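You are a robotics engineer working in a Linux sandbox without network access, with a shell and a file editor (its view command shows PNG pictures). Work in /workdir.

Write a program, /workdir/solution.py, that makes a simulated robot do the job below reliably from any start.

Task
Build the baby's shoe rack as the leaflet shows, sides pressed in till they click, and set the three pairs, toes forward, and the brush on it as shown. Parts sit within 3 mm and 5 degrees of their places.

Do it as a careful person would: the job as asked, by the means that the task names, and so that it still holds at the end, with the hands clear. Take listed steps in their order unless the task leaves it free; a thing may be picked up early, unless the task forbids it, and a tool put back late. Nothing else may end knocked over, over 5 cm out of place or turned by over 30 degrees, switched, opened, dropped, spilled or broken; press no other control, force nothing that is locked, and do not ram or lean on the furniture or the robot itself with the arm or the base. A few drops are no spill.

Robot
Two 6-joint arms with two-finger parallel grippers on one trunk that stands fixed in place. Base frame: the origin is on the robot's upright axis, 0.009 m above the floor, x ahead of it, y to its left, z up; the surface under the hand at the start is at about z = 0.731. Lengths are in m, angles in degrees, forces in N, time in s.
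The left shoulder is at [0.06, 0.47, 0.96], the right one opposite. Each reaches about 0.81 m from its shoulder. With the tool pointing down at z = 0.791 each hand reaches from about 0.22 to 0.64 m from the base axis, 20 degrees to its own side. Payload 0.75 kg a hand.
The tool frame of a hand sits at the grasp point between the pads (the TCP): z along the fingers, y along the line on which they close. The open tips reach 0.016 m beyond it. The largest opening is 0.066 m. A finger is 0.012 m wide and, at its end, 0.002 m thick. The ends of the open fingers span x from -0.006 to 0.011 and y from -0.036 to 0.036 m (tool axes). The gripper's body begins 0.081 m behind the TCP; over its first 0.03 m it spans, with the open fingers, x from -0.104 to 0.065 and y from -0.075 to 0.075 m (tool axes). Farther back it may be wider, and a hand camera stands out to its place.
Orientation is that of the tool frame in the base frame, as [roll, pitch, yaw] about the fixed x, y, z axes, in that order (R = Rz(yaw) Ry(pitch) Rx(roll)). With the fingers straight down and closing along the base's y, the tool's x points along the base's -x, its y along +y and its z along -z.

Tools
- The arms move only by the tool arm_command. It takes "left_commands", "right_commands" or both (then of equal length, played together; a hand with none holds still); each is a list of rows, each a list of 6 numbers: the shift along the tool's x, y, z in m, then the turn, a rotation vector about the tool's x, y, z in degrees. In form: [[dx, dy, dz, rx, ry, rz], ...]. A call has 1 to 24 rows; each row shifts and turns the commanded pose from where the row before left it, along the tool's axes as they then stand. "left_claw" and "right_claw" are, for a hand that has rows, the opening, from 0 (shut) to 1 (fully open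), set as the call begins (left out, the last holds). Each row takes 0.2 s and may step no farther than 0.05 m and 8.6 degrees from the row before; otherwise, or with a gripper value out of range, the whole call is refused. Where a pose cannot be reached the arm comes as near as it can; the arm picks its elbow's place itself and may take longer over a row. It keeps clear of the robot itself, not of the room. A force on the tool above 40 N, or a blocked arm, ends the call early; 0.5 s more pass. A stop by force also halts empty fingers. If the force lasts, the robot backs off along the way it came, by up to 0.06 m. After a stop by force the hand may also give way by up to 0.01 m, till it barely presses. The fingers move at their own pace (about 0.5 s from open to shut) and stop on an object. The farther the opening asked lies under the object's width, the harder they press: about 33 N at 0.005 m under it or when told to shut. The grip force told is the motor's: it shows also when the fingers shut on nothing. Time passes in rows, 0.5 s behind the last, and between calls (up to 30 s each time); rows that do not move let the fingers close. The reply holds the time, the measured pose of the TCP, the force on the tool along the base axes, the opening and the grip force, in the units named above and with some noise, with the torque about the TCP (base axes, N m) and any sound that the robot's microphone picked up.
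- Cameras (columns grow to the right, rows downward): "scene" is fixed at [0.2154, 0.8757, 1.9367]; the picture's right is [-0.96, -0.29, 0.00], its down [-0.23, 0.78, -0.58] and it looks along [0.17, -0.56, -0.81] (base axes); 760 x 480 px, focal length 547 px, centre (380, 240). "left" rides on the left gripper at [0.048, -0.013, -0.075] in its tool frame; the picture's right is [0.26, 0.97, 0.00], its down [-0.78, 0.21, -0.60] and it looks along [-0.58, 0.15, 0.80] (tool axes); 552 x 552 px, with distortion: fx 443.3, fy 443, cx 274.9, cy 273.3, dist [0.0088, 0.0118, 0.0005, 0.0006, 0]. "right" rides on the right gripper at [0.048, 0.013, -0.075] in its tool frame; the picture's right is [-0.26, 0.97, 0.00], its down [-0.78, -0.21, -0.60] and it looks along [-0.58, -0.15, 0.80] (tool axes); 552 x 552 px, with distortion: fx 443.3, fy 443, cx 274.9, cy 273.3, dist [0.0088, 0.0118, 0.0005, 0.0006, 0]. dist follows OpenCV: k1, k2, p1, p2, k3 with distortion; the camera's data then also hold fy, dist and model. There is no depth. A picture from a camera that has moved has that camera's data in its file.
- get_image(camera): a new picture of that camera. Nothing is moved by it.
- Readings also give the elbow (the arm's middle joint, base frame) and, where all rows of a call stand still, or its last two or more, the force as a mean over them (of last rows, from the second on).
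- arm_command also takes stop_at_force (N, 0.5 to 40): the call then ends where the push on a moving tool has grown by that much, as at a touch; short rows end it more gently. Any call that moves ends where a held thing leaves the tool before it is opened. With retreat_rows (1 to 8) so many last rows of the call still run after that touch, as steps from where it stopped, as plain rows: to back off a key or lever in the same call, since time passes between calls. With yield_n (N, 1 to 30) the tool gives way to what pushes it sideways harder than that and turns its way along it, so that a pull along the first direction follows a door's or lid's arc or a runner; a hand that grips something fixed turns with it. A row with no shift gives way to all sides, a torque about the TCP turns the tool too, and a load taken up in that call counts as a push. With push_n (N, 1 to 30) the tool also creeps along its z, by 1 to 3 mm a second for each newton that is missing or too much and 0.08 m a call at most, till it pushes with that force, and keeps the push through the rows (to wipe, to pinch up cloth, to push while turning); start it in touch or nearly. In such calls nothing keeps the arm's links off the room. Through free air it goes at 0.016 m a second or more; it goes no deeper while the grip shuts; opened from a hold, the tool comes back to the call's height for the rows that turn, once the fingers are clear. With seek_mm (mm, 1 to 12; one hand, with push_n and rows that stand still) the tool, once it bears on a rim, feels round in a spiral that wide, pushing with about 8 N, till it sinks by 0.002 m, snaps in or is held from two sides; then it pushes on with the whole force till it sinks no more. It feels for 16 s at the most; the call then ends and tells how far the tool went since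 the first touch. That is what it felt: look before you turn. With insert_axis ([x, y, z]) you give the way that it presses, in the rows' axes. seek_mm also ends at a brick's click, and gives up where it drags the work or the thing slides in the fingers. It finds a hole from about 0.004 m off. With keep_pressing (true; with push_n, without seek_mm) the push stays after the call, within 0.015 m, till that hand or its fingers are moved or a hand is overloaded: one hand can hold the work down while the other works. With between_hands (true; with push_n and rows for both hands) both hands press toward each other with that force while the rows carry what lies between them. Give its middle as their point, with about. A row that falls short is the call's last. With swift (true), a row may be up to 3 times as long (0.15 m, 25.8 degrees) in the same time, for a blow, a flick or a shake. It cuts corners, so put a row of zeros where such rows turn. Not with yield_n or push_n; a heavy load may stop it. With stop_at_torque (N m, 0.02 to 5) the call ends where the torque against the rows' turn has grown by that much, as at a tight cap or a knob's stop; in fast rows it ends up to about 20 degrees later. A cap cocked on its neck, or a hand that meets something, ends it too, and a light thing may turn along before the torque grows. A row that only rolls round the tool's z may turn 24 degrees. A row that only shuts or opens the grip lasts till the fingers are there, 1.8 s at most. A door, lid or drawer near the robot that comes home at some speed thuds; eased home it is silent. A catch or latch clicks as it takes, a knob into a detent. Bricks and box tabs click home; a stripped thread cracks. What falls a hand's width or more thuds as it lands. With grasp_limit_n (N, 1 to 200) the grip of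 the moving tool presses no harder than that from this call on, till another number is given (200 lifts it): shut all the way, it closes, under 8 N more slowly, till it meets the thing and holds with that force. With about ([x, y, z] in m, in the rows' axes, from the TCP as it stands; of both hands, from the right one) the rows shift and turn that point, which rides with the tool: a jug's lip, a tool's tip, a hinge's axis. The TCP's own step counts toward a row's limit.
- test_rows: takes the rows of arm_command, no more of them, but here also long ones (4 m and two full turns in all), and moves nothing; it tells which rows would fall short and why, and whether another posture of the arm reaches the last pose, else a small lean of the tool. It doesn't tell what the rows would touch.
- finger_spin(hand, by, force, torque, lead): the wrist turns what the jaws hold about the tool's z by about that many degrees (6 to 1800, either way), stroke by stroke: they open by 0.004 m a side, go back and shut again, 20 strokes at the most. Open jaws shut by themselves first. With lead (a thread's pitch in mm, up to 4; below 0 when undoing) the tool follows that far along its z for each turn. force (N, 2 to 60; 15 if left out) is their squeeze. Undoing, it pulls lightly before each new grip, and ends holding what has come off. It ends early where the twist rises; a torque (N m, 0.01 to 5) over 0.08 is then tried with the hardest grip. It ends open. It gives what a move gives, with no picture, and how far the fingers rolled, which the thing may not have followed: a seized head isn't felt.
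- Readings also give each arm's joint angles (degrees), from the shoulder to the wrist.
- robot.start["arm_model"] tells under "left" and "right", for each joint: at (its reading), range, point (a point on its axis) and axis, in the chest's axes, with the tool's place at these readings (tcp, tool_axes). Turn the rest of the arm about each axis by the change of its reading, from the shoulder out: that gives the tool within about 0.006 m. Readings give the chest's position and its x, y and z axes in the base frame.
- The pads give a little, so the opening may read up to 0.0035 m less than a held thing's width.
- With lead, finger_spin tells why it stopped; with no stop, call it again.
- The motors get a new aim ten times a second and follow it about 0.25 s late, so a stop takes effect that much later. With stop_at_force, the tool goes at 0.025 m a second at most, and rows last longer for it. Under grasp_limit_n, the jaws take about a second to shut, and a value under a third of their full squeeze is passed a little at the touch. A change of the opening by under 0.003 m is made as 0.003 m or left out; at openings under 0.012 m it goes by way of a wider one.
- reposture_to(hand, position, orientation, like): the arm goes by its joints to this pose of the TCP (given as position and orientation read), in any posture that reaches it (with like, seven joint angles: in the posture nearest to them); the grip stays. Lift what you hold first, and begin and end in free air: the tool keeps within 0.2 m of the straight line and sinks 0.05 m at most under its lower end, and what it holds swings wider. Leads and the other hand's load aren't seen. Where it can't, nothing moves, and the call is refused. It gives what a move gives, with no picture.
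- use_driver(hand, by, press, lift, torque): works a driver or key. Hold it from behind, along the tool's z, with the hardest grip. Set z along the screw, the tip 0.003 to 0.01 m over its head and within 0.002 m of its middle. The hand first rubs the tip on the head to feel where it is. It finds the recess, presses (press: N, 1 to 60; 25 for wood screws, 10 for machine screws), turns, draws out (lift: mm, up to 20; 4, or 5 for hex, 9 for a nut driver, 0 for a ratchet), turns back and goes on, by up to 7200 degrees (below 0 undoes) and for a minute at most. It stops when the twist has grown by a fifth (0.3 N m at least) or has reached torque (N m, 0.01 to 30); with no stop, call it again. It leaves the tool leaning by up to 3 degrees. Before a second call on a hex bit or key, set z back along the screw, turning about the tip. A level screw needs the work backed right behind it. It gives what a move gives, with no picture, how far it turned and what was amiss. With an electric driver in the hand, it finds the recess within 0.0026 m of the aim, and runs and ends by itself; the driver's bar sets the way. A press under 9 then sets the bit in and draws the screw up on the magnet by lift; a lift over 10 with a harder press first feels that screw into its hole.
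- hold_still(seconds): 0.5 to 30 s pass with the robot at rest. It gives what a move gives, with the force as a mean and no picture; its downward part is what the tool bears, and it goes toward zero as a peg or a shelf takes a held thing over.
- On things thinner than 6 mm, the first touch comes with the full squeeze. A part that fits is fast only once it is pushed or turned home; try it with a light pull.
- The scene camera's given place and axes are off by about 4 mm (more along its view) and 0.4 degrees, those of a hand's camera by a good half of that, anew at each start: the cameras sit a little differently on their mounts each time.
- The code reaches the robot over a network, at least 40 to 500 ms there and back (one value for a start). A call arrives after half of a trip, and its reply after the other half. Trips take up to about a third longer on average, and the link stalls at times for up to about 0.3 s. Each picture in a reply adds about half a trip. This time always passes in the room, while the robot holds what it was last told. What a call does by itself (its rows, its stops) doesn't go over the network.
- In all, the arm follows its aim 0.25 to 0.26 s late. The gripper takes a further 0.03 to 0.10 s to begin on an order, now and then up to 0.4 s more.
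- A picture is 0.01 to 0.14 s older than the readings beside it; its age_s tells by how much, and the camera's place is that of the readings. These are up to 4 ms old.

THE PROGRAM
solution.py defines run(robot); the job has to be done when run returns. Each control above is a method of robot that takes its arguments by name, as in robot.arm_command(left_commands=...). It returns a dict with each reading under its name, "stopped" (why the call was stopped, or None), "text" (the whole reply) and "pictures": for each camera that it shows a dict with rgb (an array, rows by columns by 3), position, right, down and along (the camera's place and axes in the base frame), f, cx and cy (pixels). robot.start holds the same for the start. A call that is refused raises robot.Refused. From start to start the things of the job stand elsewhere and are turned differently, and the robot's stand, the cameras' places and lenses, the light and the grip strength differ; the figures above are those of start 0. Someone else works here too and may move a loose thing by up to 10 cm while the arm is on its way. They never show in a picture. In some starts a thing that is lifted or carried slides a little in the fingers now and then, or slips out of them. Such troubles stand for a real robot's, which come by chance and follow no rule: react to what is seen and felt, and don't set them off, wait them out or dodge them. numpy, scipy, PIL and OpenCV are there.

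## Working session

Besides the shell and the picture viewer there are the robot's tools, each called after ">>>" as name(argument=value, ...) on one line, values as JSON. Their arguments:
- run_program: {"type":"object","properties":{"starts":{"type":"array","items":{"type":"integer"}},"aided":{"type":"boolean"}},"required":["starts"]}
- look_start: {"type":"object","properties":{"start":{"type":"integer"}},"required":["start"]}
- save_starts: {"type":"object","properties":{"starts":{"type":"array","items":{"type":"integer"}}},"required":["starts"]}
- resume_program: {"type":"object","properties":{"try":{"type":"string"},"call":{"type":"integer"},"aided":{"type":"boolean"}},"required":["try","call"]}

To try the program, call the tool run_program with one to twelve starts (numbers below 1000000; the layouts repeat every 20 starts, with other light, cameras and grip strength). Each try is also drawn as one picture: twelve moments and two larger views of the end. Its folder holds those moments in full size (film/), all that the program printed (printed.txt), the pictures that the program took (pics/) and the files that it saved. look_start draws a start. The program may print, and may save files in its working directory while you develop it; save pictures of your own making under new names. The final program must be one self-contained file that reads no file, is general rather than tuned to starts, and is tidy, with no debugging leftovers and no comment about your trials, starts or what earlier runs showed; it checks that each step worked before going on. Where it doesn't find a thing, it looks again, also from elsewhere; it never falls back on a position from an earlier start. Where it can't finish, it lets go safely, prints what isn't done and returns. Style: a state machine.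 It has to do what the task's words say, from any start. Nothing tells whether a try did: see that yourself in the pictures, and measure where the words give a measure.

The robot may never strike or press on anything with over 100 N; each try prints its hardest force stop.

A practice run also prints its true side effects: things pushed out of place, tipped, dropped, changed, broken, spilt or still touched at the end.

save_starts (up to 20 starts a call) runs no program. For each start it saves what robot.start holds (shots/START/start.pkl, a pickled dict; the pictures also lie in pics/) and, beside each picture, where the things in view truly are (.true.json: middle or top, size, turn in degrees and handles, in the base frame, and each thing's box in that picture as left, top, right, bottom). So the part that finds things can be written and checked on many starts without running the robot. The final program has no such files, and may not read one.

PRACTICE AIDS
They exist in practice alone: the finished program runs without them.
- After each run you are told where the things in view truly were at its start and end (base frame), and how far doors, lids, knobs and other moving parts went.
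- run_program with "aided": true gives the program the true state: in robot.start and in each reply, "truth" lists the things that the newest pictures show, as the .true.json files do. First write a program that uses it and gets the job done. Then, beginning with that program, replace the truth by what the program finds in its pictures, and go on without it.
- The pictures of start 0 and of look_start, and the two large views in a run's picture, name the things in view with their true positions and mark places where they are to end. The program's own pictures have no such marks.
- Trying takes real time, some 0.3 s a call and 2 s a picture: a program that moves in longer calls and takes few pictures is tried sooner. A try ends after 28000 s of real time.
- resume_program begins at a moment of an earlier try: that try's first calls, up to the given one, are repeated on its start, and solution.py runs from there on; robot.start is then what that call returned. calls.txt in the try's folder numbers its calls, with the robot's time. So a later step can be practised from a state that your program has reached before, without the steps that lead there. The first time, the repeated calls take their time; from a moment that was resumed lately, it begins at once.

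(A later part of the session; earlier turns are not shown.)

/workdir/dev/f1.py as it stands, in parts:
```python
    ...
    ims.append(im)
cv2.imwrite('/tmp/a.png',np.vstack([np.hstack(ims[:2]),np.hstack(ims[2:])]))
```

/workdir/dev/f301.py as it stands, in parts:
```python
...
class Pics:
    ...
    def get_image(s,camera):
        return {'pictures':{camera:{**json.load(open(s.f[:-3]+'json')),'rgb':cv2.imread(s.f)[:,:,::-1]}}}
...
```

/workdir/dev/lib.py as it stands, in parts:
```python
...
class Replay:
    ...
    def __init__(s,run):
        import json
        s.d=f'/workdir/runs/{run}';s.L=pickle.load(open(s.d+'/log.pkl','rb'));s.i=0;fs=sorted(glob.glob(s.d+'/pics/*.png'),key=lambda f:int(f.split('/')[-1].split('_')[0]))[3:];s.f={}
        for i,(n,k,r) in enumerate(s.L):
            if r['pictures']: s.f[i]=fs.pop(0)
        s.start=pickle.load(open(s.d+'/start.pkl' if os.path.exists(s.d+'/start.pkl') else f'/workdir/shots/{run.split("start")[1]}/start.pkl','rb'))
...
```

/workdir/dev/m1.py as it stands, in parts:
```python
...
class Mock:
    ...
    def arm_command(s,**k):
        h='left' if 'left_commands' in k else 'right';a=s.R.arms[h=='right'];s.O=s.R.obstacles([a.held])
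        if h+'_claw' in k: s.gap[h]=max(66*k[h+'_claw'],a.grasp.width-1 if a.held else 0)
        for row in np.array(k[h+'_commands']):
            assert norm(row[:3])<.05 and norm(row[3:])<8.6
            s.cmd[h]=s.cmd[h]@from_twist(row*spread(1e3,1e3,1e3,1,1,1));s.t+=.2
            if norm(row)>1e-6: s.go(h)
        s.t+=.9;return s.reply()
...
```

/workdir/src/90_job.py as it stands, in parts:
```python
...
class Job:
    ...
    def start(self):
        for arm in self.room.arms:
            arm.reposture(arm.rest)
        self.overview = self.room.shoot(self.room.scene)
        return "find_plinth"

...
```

View /tmp/ends50.png

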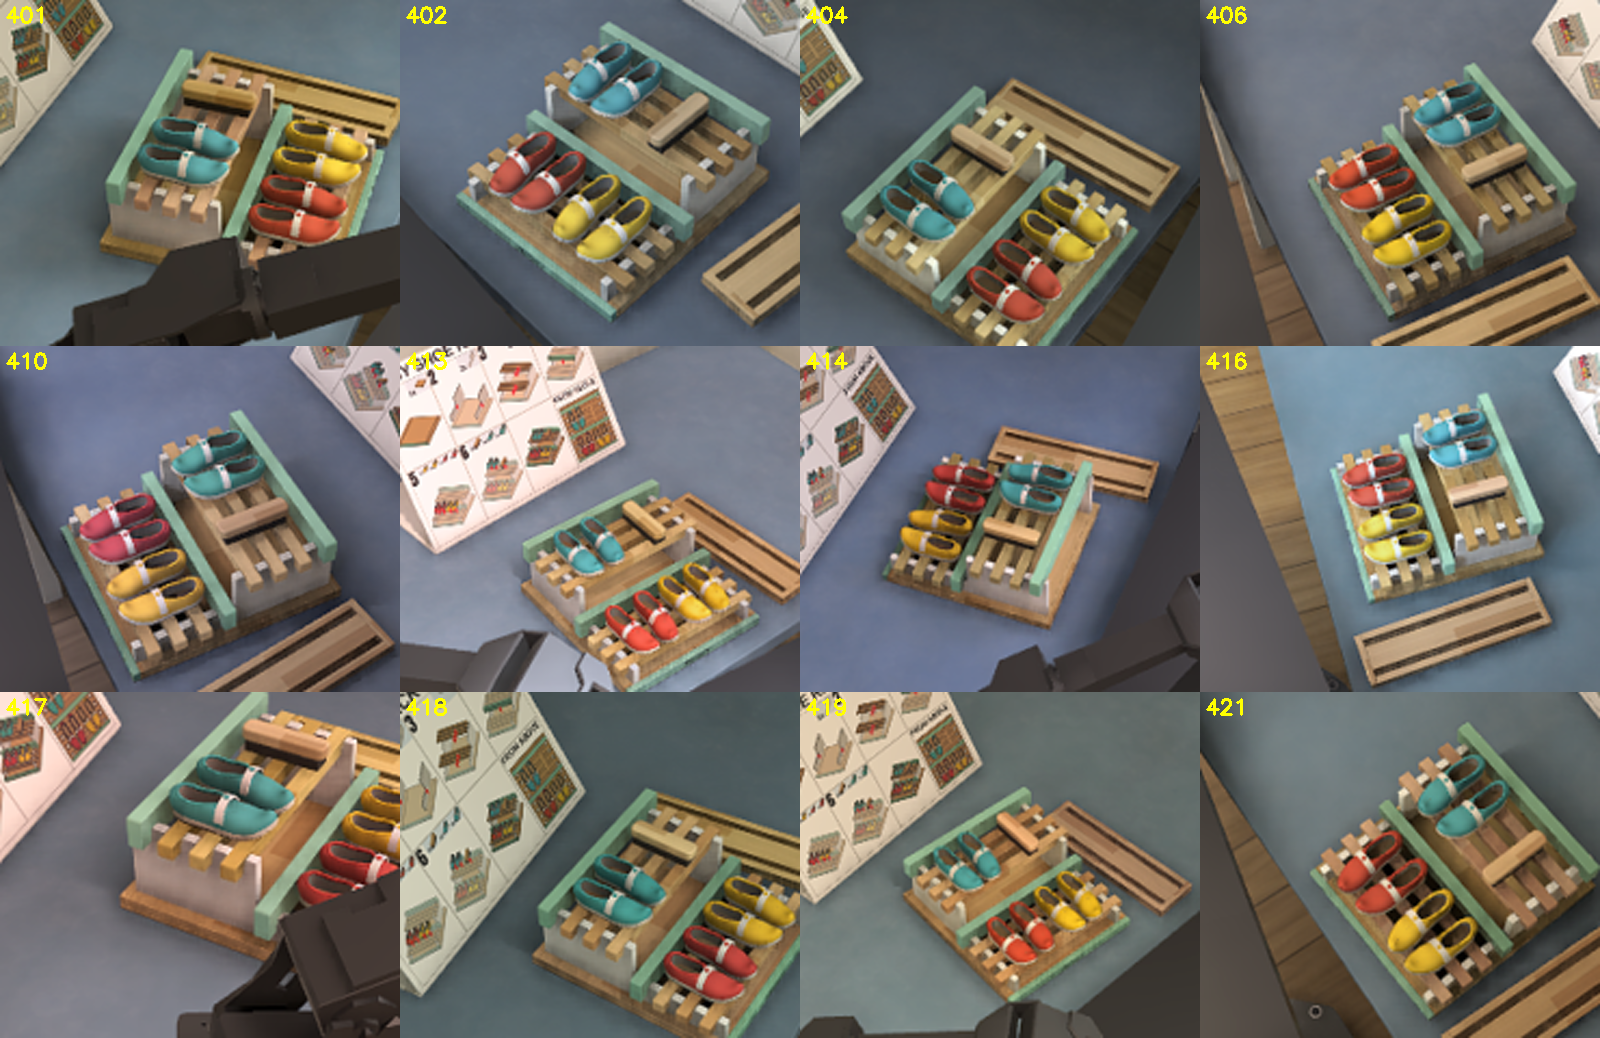

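```bash
cd /workdir/runs/050_start414; python3 - <<'E'
import glob,re
L=[l.split() for l in open('calls.txt')]
P={int(f.split('/')[1].split('_')[0]):f.split('_')[1][0] for f in glob.glob('pics/*.png')}
s=''
for l in L:
    n=int(l[0]);c={'arm_command':'.','get_image':P.get(n,'?'),'reposture_to':f'[R{n} {float(l[1]):.0f}s]'}.get(l[3],l[3]);s+=c
print(s)
print(sorted(P)[:12])
E
cat pics/991_left.json | head -c 600
```

```text
[R1 2s][R2 4s]s.l..?.?..?.l..l.?.l..l..?..r..?..?.?..?.r.?.r..r.?.r.?..r.l..[R65 172s]r..l..?.l..?....??.....r?.r....[R97 225s]r..?..r.?.?.?.r.?....??........?l.?..[R135 280s]?..r..?.?.r.?.?.?.....?r..........r?.?..[R176 352s]r..?..?.?...l.?.?.?..??.......??.?..[R213 415s]?...?..?.?.?.?.?..r....??.......?..l?.....l.....?l........?l.?.?..[R280 523s]?..?..r.?...?.?.?.?....??.......?.....?l.......?l.?..[R334 612s]l....?..?.l.?.?.?.?...??.......??.?.r..[R374 678s]?.....?...?.?.?.?.?....??.......?....?l.......??.?...[R428 762s]?...?...?.?...lr....??.r...[R456 804s]?..?..?...[R467 818s].?.?.?.l.?.l.?.?..[R486 859s]?...r..?.l..l.?.?.?.....l?......l....?l.......??.l..[R539 939s]l...?..?.?.?.?.?.?...r?........??.l..[R577 995s]?..?..r.l.?.l..?.?......l?...?r........??.?..[R623 1063s]?...?..?.?...?...?l......??.?.l.....[R660 1129s]?..?..?.l.?.r.?..??......r?.?..[R692 1171s]?..?..?.?..?..l?.....?l.?....[R722 1220s]l...l..?.l.?.?.?...?r.......?.....??.......??.l..[R772 1293s]?..?....[R781 1305s]l...?...?l.....?l.?.....[R806 1354s]r..?...r.?.?.?......??........?r.?..[R843 1408s]?...l..?....[R856 1428s].?.?.?.l..l.?.l.l...[R877 1480s]?....?...?.?.?.?.l......l?......??......l?........r..?l........?......l?.......?...lr.......lr.?..[R976 1630s]?.....?..?.r.?.r.?......r?.......??.?...[R1017 1692s]?.....?...?...r.l.?..??.......?......r?.........??.?.l.?...[R1077 1792s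]?...?..?.?..r.?.r.....?r.......?....??......??.?..[R1128 1871s]r...r..?.?...[R1142 1890s].?..?.?.?.r.r.l.?..[R1162 1938s]r..?...?.....[R1176 1962s]..?.?.?.l.?.?..r.?.r..[R1199 2017s]?.....?..?.r....?.?..r..??......??...?.....[R1243 2108s]?..r..?.?.r.?.?......r?.......r...??.......??.l.?...[R1296 2191s]l..?..?.?...?..?l.....?l.l.r....[R1329 2248s]?...?..?.?.?.?.r...??....?l.r.?.?.?...
[0, 3, 5, 9, 11, 15, 18, 22, 25, 27, 31, 36]
{"position": [0.5059, 0.0721, 0.9077], "right": [0.2127, -0.9766, 0.0317], "down": [-0.906, -0.1851, 0.3805], "along": [-0.3657, -0.1096, -0.9243], "f": 443.3, "cx": 274.9, "cy": 273.3, "fy": 443.0, "dist": [0.0088, 0.0118, 0.0005, 0.0006, 0], "model": "radial", "age_s": 0.113}
```

```bash
cd /workdir/dev; cat > vp.py <<'E'
import sys,glob,cv2,numpy as np
# vp.py RUN scale call call ... : pictures of an unaided run by call number
d='/workdir/runs/'+sys.argv[1];sc=float(sys.argv[2])
C=[int(l.split()[0]) for l in open(d+'/calls.txt') if 'get_image' in l]
fs=sorted(glob.glob(d+'/pics/*.png'),key=lambda f:int(f.split('/')[-1].split('_')[0]))[3:];F=dict(zip(C,fs));ims=[];print(len(C),len(fs))
for n in map(int,sys.argv[3:]):
    k=min(F,key=lambda k:abs(k-n));im=cv2.imread(F[k]);im=cv2.resize(im,(552,552*im.shape[0]//im.shape[1]));im=np.pad(im,((0,552-im.shape[0]),(0,0),(0,0)));cv2.putText(im,f'{k} {F[k].split("_")[-1][0]}',(5,25),0,.9,(0,0,255),2);ims.append(im)
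c=min(len(ims),3 if len(ims)!=4 else 2) if len(ims)<7 else 4
while len(ims)%c: ims.append(ims[0]*0)
cv2.imwrite('/tmp/a.png',cv2.resize(np.vstack([np.hstack(ims[i:i+c]) for i in range(0,len(ims),c)]),None,fx=sc,fy=sc,interpolation=cv2.INTER_AREA))
E
python3 vp.py 050_start414 0.8 769 773 776 782 786 790
```

```text
428 428
```

View /tmp/a.png

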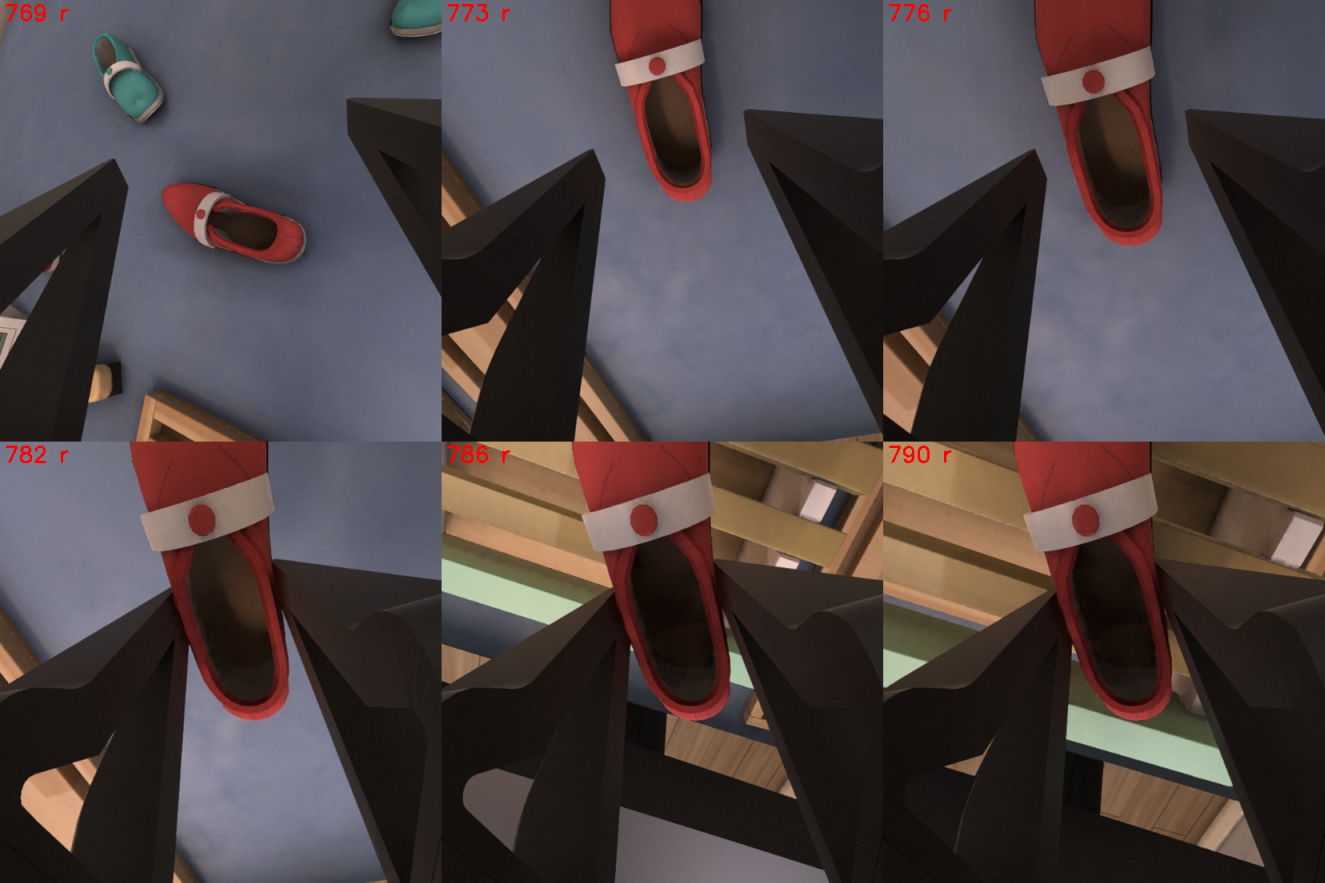

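```bash
cd /workdir; sed -n 772,782p runs/050_start414/calls.txt; cat > solution.py <<'E'
def run(robot):
    def show(r): print(r.get('t'), r.get('stopped'), {k[6:]: v for k, v in r.items() if k.startswith('right_') and 'elbow' not in k}, r.get('heard'))
    show(robot.start)
    show(robot.arm_command(right_commands=[[0] * 6] * 5, right_claw=0.0, grasp_limit_n=15))
    show(robot.arm_command(right_commands=[[0] * 6] * 3, right_claw=0.0, grasp_limit_n=15))
    robot.get_image(camera='scene'); robot.get_image(camera='right')
E
```

```text
772 1293.3 s reposture_to
773 1293.4 s get_image
774 1294.9 s arm_command
775 1297.3 s arm_command
776 1297.4 s get_image
777 1299.5 s arm_command
778 1300.7 s arm_command
779 1302.0 s arm_command
780 1304.1 s arm_command
781 1305.0 s reposture_to
782 1305.3 s get_image
```

>>> resume_program(try="050_start414", call=777)

```text
start 414: the program ran to its end; ended at 1302 s after 4 calls; force stops 1, the hardest at 40 N; side effects: wr shoe red l is still touched; picture: runs/051_start414/film.png
truly, at the start (base frame, m): rack plinth middle [0.42, 0.086, 0.74], turned 93.0 degrees; rack slat middle [0.216, 0.377, 0.74], turned -86.0 degrees; rack slat middle [0.267, 0.371, 0.74], turned -90.0 degrees; rack slat middle [0.349, 0.383, 0.74], turned -90.0 degrees; heel rail middle [0.307, 0.369, 0.748], turned -88.0 degrees; rack slat middle [0.558, 0.46, 0.74], turned -85.0 degrees; rack slat middle [0.609, 0.4, 0.74], turned -86.0 degrees; rack slat middle [0.503, 0.428, 0.74], turned -86.0 degrees; heel rail middle [0.439, 0.445, 0.748], turned -96.0 degrees; pram shoe middle [0.7, -0.195, 0.746], turned -103.0 degrees; pram shoe middle [0.483, -0.26, 0.746], turned -92.0 degrees; pram shoe middle [0.349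, -0.247, 0.746], turned 99.0 degrees; pram shoe middle [0.279, -0.311, 0.746], turned 94.0 degrees; pram shoe middle [0.619, -0.358, 0.746], turned 47.0 degrees; pram shoe middle [0.39, -0.42, 0.746], turned -14.0 degrees; small shoe brush middle [0.578, -0.114, 0.745], turned -62.0 degrees
truly, at the end (base frame, m): rack plinth middle [0.42, 0.086, 0.74], turned 93.0 degrees; rack slat middle [0.4, 0.085, 0.824], turned -87.0 degrees; rack slat middle [0.466, 0.089, 0.769], turned -87.0 degrees; rack slat middle [0.53, 0.092, 0.769], turned -87.0 degrees; heel rail middle [0.305, 0.08, 0.832], turned -87.0 degrees; rack slat middle [0.336, 0.082, 0.824], turned -87.0 degrees; rack slat middle [0.498, 0.09, 0.769], turned -87.0 degrees; rack slat middle [0.368, 0.083, 0.824], turned -87.0 degrees; heel rail middle [0.434, 0.087, 0.777], turned -87.0 degrees; pram shoe middle [0.7, -0.195, 0.746], turned -103.0 degrees; pram shoe middle [0.483, -0.263, 0.746], turned -91.0 degrees; pram shoe middle [0.496, 0.117, 0.791], turned -87.0 degrees; pram shoe middle [0.493, 0.162, 0.791], turned -87.0 degrees; pram shoe middle [0.619, -0.358, 0.746], turned 47.0 degrees; pram shoe middle [0.39, -0.42, 0.746], turned -14.0 degrees; stepped side middle [0.415, 0.191, 0.785], turned 93.0 degrees
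1299.5 None {'position': [0.4623, -0.2541, 0.7578], 'orientation': [179.2, -10.8, 0.3], 'contact_force': [-0.9, -1.2, 0.6], 'mean force': [-1.04, -0.24, 0.86], 'moment': [0.0, 0.02, 0.0], 'finger_gap': 0.0426, 'finger_force': 0.0, 'joint angles': [30.9, 34.7, 0.0, 102.1, -11.0, 34.7, -140.7]} None
1300.7 stopped in row 1 (right hand): the force on the tool passed its limit at 40 N (the readings are from after the stop); the commanded pose is now the measured one {'position': [0.4622, -0.2558, 0.7573], 'orientation': [178.7, -10.8, 0.3], 'contact_force': [0.8, -0.6, -0.6], 'mean force': [-1.89, -0.45, 1.84], 'moment': [0.0, 0.03, 0.01], 'finger_gap': 0.0267, 'finger_force': 11.4, 'joint angles': [30.9, 34.8, 0.0, 102.1, -11.5, 35.0, -140.4]} None
1301.9 None {'position': [0.4609, -0.2563, 0.757], 'orientation': [178.6, -10.5, 0.4], 'contact_force': [0.1, -0.1, 0.4], 'mean force': [0.37, 0.4, 0.71], 'moment': [-0.02, -0.03, 0.03], 'finger_gap': 0.0255, 'finger_force': 13.0, 'joint angles': [30.9, 34.8, 0.0, 102.1, -11.3, 35.3, -140.7]} None
```

```bash
cd /workdir; cp backup/final_v3.py solution.py
```

```text
(no output)
```

```bash
cd /workdir; cat > solution.py <<'E'
import numpy as np
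def run(robot):
    rng = np.random.default_rng(0); home = np.array(robot.start['right_position']); r = robot.start; stops = {0: [], 1: []}
    for i in range(300):
        mode = i % 2
        r = robot.arm_command(right_commands=[[0] * 6] * 2, right_claw=42.6 / 66, grasp_limit_n=200)
        d = home - r['right_position']; d[1] = 0.3 * d[1] + rng.uniform(-.002, .002)
        r = robot.arm_command(right_commands=[[0.5 * d[0], -d[1], -0.7 * d[2], 0, 0, 0]])
        if mode: r = robot.arm_command(right_commands=[[0] * 6] * 1, right_claw=31 / 66, grasp_limit_n=15)
        if r['stopped']: stops[mode].append((i, 'pre', r['stopped'][60:85]))
        r = robot.arm_command(right_commands=[[0] * 6] * 3, right_claw=0.0, grasp_limit_n=15)
        if r['stopped']: stops[mode].append((i, r['stopped'][60:85]))
        if i % 60 == 0: print(i, r['right_position'], r['right_finger_gap'])
    print(stops)
E
```

```text
(no output)
```

>>> resume_program(try="050_start414", call=777)

```text
start 414: the program ran to its end; ended at 2720 s after 1050 calls; force stops 0; side effects: none; picture: runs/052_start414/film.png
truly, at the start (base frame, m): rack plinth middle [0.42, 0.086, 0.74], turned 93.0 degrees; rack slat middle [0.216, 0.377, 0.74], turned -86.0 degrees; rack slat middle [0.267, 0.371, 0.74], turned -90.0 degrees; rack slat middle [0.349, 0.383, 0.74], turned -90.0 degrees; heel rail middle [0.307, 0.369, 0.748], turned -88.0 degrees; rack slat middle [0.558, 0.46, 0.74], turned -85.0 degrees; rack slat middle [0.609, 0.4, 0.74], turned -86.0 degrees; rack slat middle [0.503, 0.428, 0.74], turned -86.0 degrees; heel rail middle [0.439, 0.445, 0.748], turned -96.0 degrees; pram shoe middle [0.7, -0.195, 0.746], turned -103.0 degrees; pram shoe middle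 [0.483, -0.26, 0.746], turned -92.0 degrees; pram shoe middle [0.349, -0.247, 0.746], turned 99.0 degrees; pram shoe middle [0.279, -0.311, 0.746], turned 94.0 degrees; pram shoe middle [0.619, -0.358, 0.746], turned 47.0 degrees; pram shoe middle [0.39, -0.42, 0.746], turned -14.0 degrees; small shoe brush middle [0.578, -0.114, 0.745], turned -62.0 degrees
truly, at the end (base frame, m): rack plinth middle [0.42, 0.086, 0.74], turned 93.0 degrees; rack slat middle [0.4, 0.085, 0.824], turned -87.0 degrees; rack slat middle [0.466, 0.089, 0.769], turned -87.0 degrees; rack slat middle [0.53, 0.092, 0.769], turned -87.0 degrees; heel rail middle [0.305, 0.08, 0.832], turned -87.0 degrees; rack slat middle [0.336, 0.082, 0.824], turned -87.0 degrees; rack slat middle [0.498, 0.09, 0.769], turned -87.0 degrees; rack slat middle [0.368, 0.083, 0.824], turned -87.0 degrees; heel rail middle [0.434, 0.087, 0.777], turned -87.0 degrees; pram shoe middle [0.7, -0.195, 0.746], turned -103.0 degrees; pram shoe middle [0.529, -0.248, 0.746], turned -77.0 degrees; pram shoe middle [0.496, 0.117, 0.791], turned -87.0 degrees; pram shoe middle [0.493, 0.162, 0.791], turned -87.0 degrees; pram shoe middle [0.619, -0.358, 0.746], turned 47.0 degrees; pram shoe middle [0.39, -0.42, 0.746], turned -14.0 degrees; stepped side middle [0.415, 0.191, 0.785], turned 93.0 degrees
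0 [0.4631, -0.2545, 0.7566] 0.0261
60 [0.4614, -0.2561, 0.7578] 0.0225
120 [0.4643, -0.2542, 0.7586] 0.0204
180 [0.4634, -0.2501, 0.7594] 0.0009
240 [0.4624, -0.2543, 0.7589] 0.0
{0: [], 1: []}
```

```bash
cd /workdir; cp backup/final_v3.py solution.py
```

```text
(no output)
```

```bash
cd /workdir; md5sum solution.py backup/final_v3.py runs/050_start401/solution.py runs/050_start421/solution.py; python3 -c "import solution; print(solution.run)"; sed -n 1,32p solution.py; echo ...; grep -n -i "note(\|pickle\|open(\|truth\|imwrite\|imread\|sleep\|trial\|debug\|todo" solution.py; grep -n "print(" solution.py; grep -n "#" solution.py | grep -v -- "-----"; echo; cat runs/050_*/printed.txt | sed 's/the \(left\|right\) arm/arm/; s/stopped in row [0-9]* ([a-z]* hand): //; s/;.*//' | sort | uniq -c; grep -l "left the tool" runs/050_*/printed.txt | wc -l
```

```text
dcbd9d3f0ba13769b2aad0d616279aff  solution.py
dcbd9d3f0ba13769b2aad0d616279aff  backup/final_v3.py
dcbd9d3f0ba13769b2aad0d616279aff  runs/050_start401/solution.py
dcbd9d3f0ba13769b2aad0d616279aff  runs/050_start421/solution.py
<function run at 0x7fdbaa4d9260>
"""Builds the baby's shoe rack and sets the shoes and the brush on it.

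Lengths are in millimetres and angles in radians. The world frame is the base
frame lowered or raised so that z = 0 is the table top. One Kalman filter holds
the errors of the arms and cameras together with the pose of every part; it is
fed by fitting the parts' outlines to the pictures.
"""
import contextlib
import copy
import functools
import itertools
from types import SimpleNamespace as Record

import cv2
import numpy as np
from scipy.ndimage import binary_fill_holes, gaussian_filter1d
from scipy.spatial.transform import Rotation

DEG = np.pi / 180
HANDS = ("left", "right")
UP = np.array([0.0, 0.0, 1.0])


# ---------------------------------------------------------------- geometry

def turn(axis, angle):
    c, s = np.cos(angle), np.sin(angle)
    i, j = (axis + 1) % 3, (axis + 2) % 3
    pose = np.eye(4)
    pose[i, i], pose[i, j], pose[j, i], pose[j, j] = c, -s, s, c
    return pose

...
2621:        print(f"Not done; not in place: {', '.join(left)}." if left else "The rack is built and filled.")
2639:            print(f"{state}: {trouble}")
161:# How well one fit can tell the pose of a shape with exact edges, and of one that is only roughly modelled.
224:# Cross-sections of a shoe's upper, toe first: y, middle x, half width, lower z, upper z.
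230:# The white band round its sole, in the same form.
236:# Its strap: both y, middle x, half width, lower z, upper z; then the roundness of upper and strap.
392:# The finger on the +y side with the gripper shut, in the tool frame: its hull, and the three
393:# edges that its camera sees against the room (start, way, outward direction).
690:# Round a bar's notch, as shares of its half width and half height: where each face may show it, and the face.
773:# Spheres (x, y, z, radius) round the gripper's body and its cameras, in the tool frame.
849:        # The held part as the hand's own camera sees it, which errs in the same way throughout a hold.
972:# The robot's platform, arm bases and mast, and the bounds that the arms keep to, in the base frame.
1817:# Round one of a side's teeth, with the fingertips on the floors of the notches: this can't slip in a push.
2272:            # One end has caught. Held behind its middle, a side sinks the deeper if that is the front end.

     12 The rack is built and filled.
      1 approach: arm can't reach
      1 approach: the shoe isn't where it was
      1 approach: the slat isn't where it was
      5 carry: arm was stopped: the held thing left the tool
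      1 insert: arm can't reach
      2 insert: the rail isn't seen over its place
      1 insert: the slat doesn't go into its place
      1 pick: arm was stopped: the force on the tool passed its limit at 40 N (the readings are from after the stop)
     12 pick: arm was stopped: the held thing left the tool
7
```

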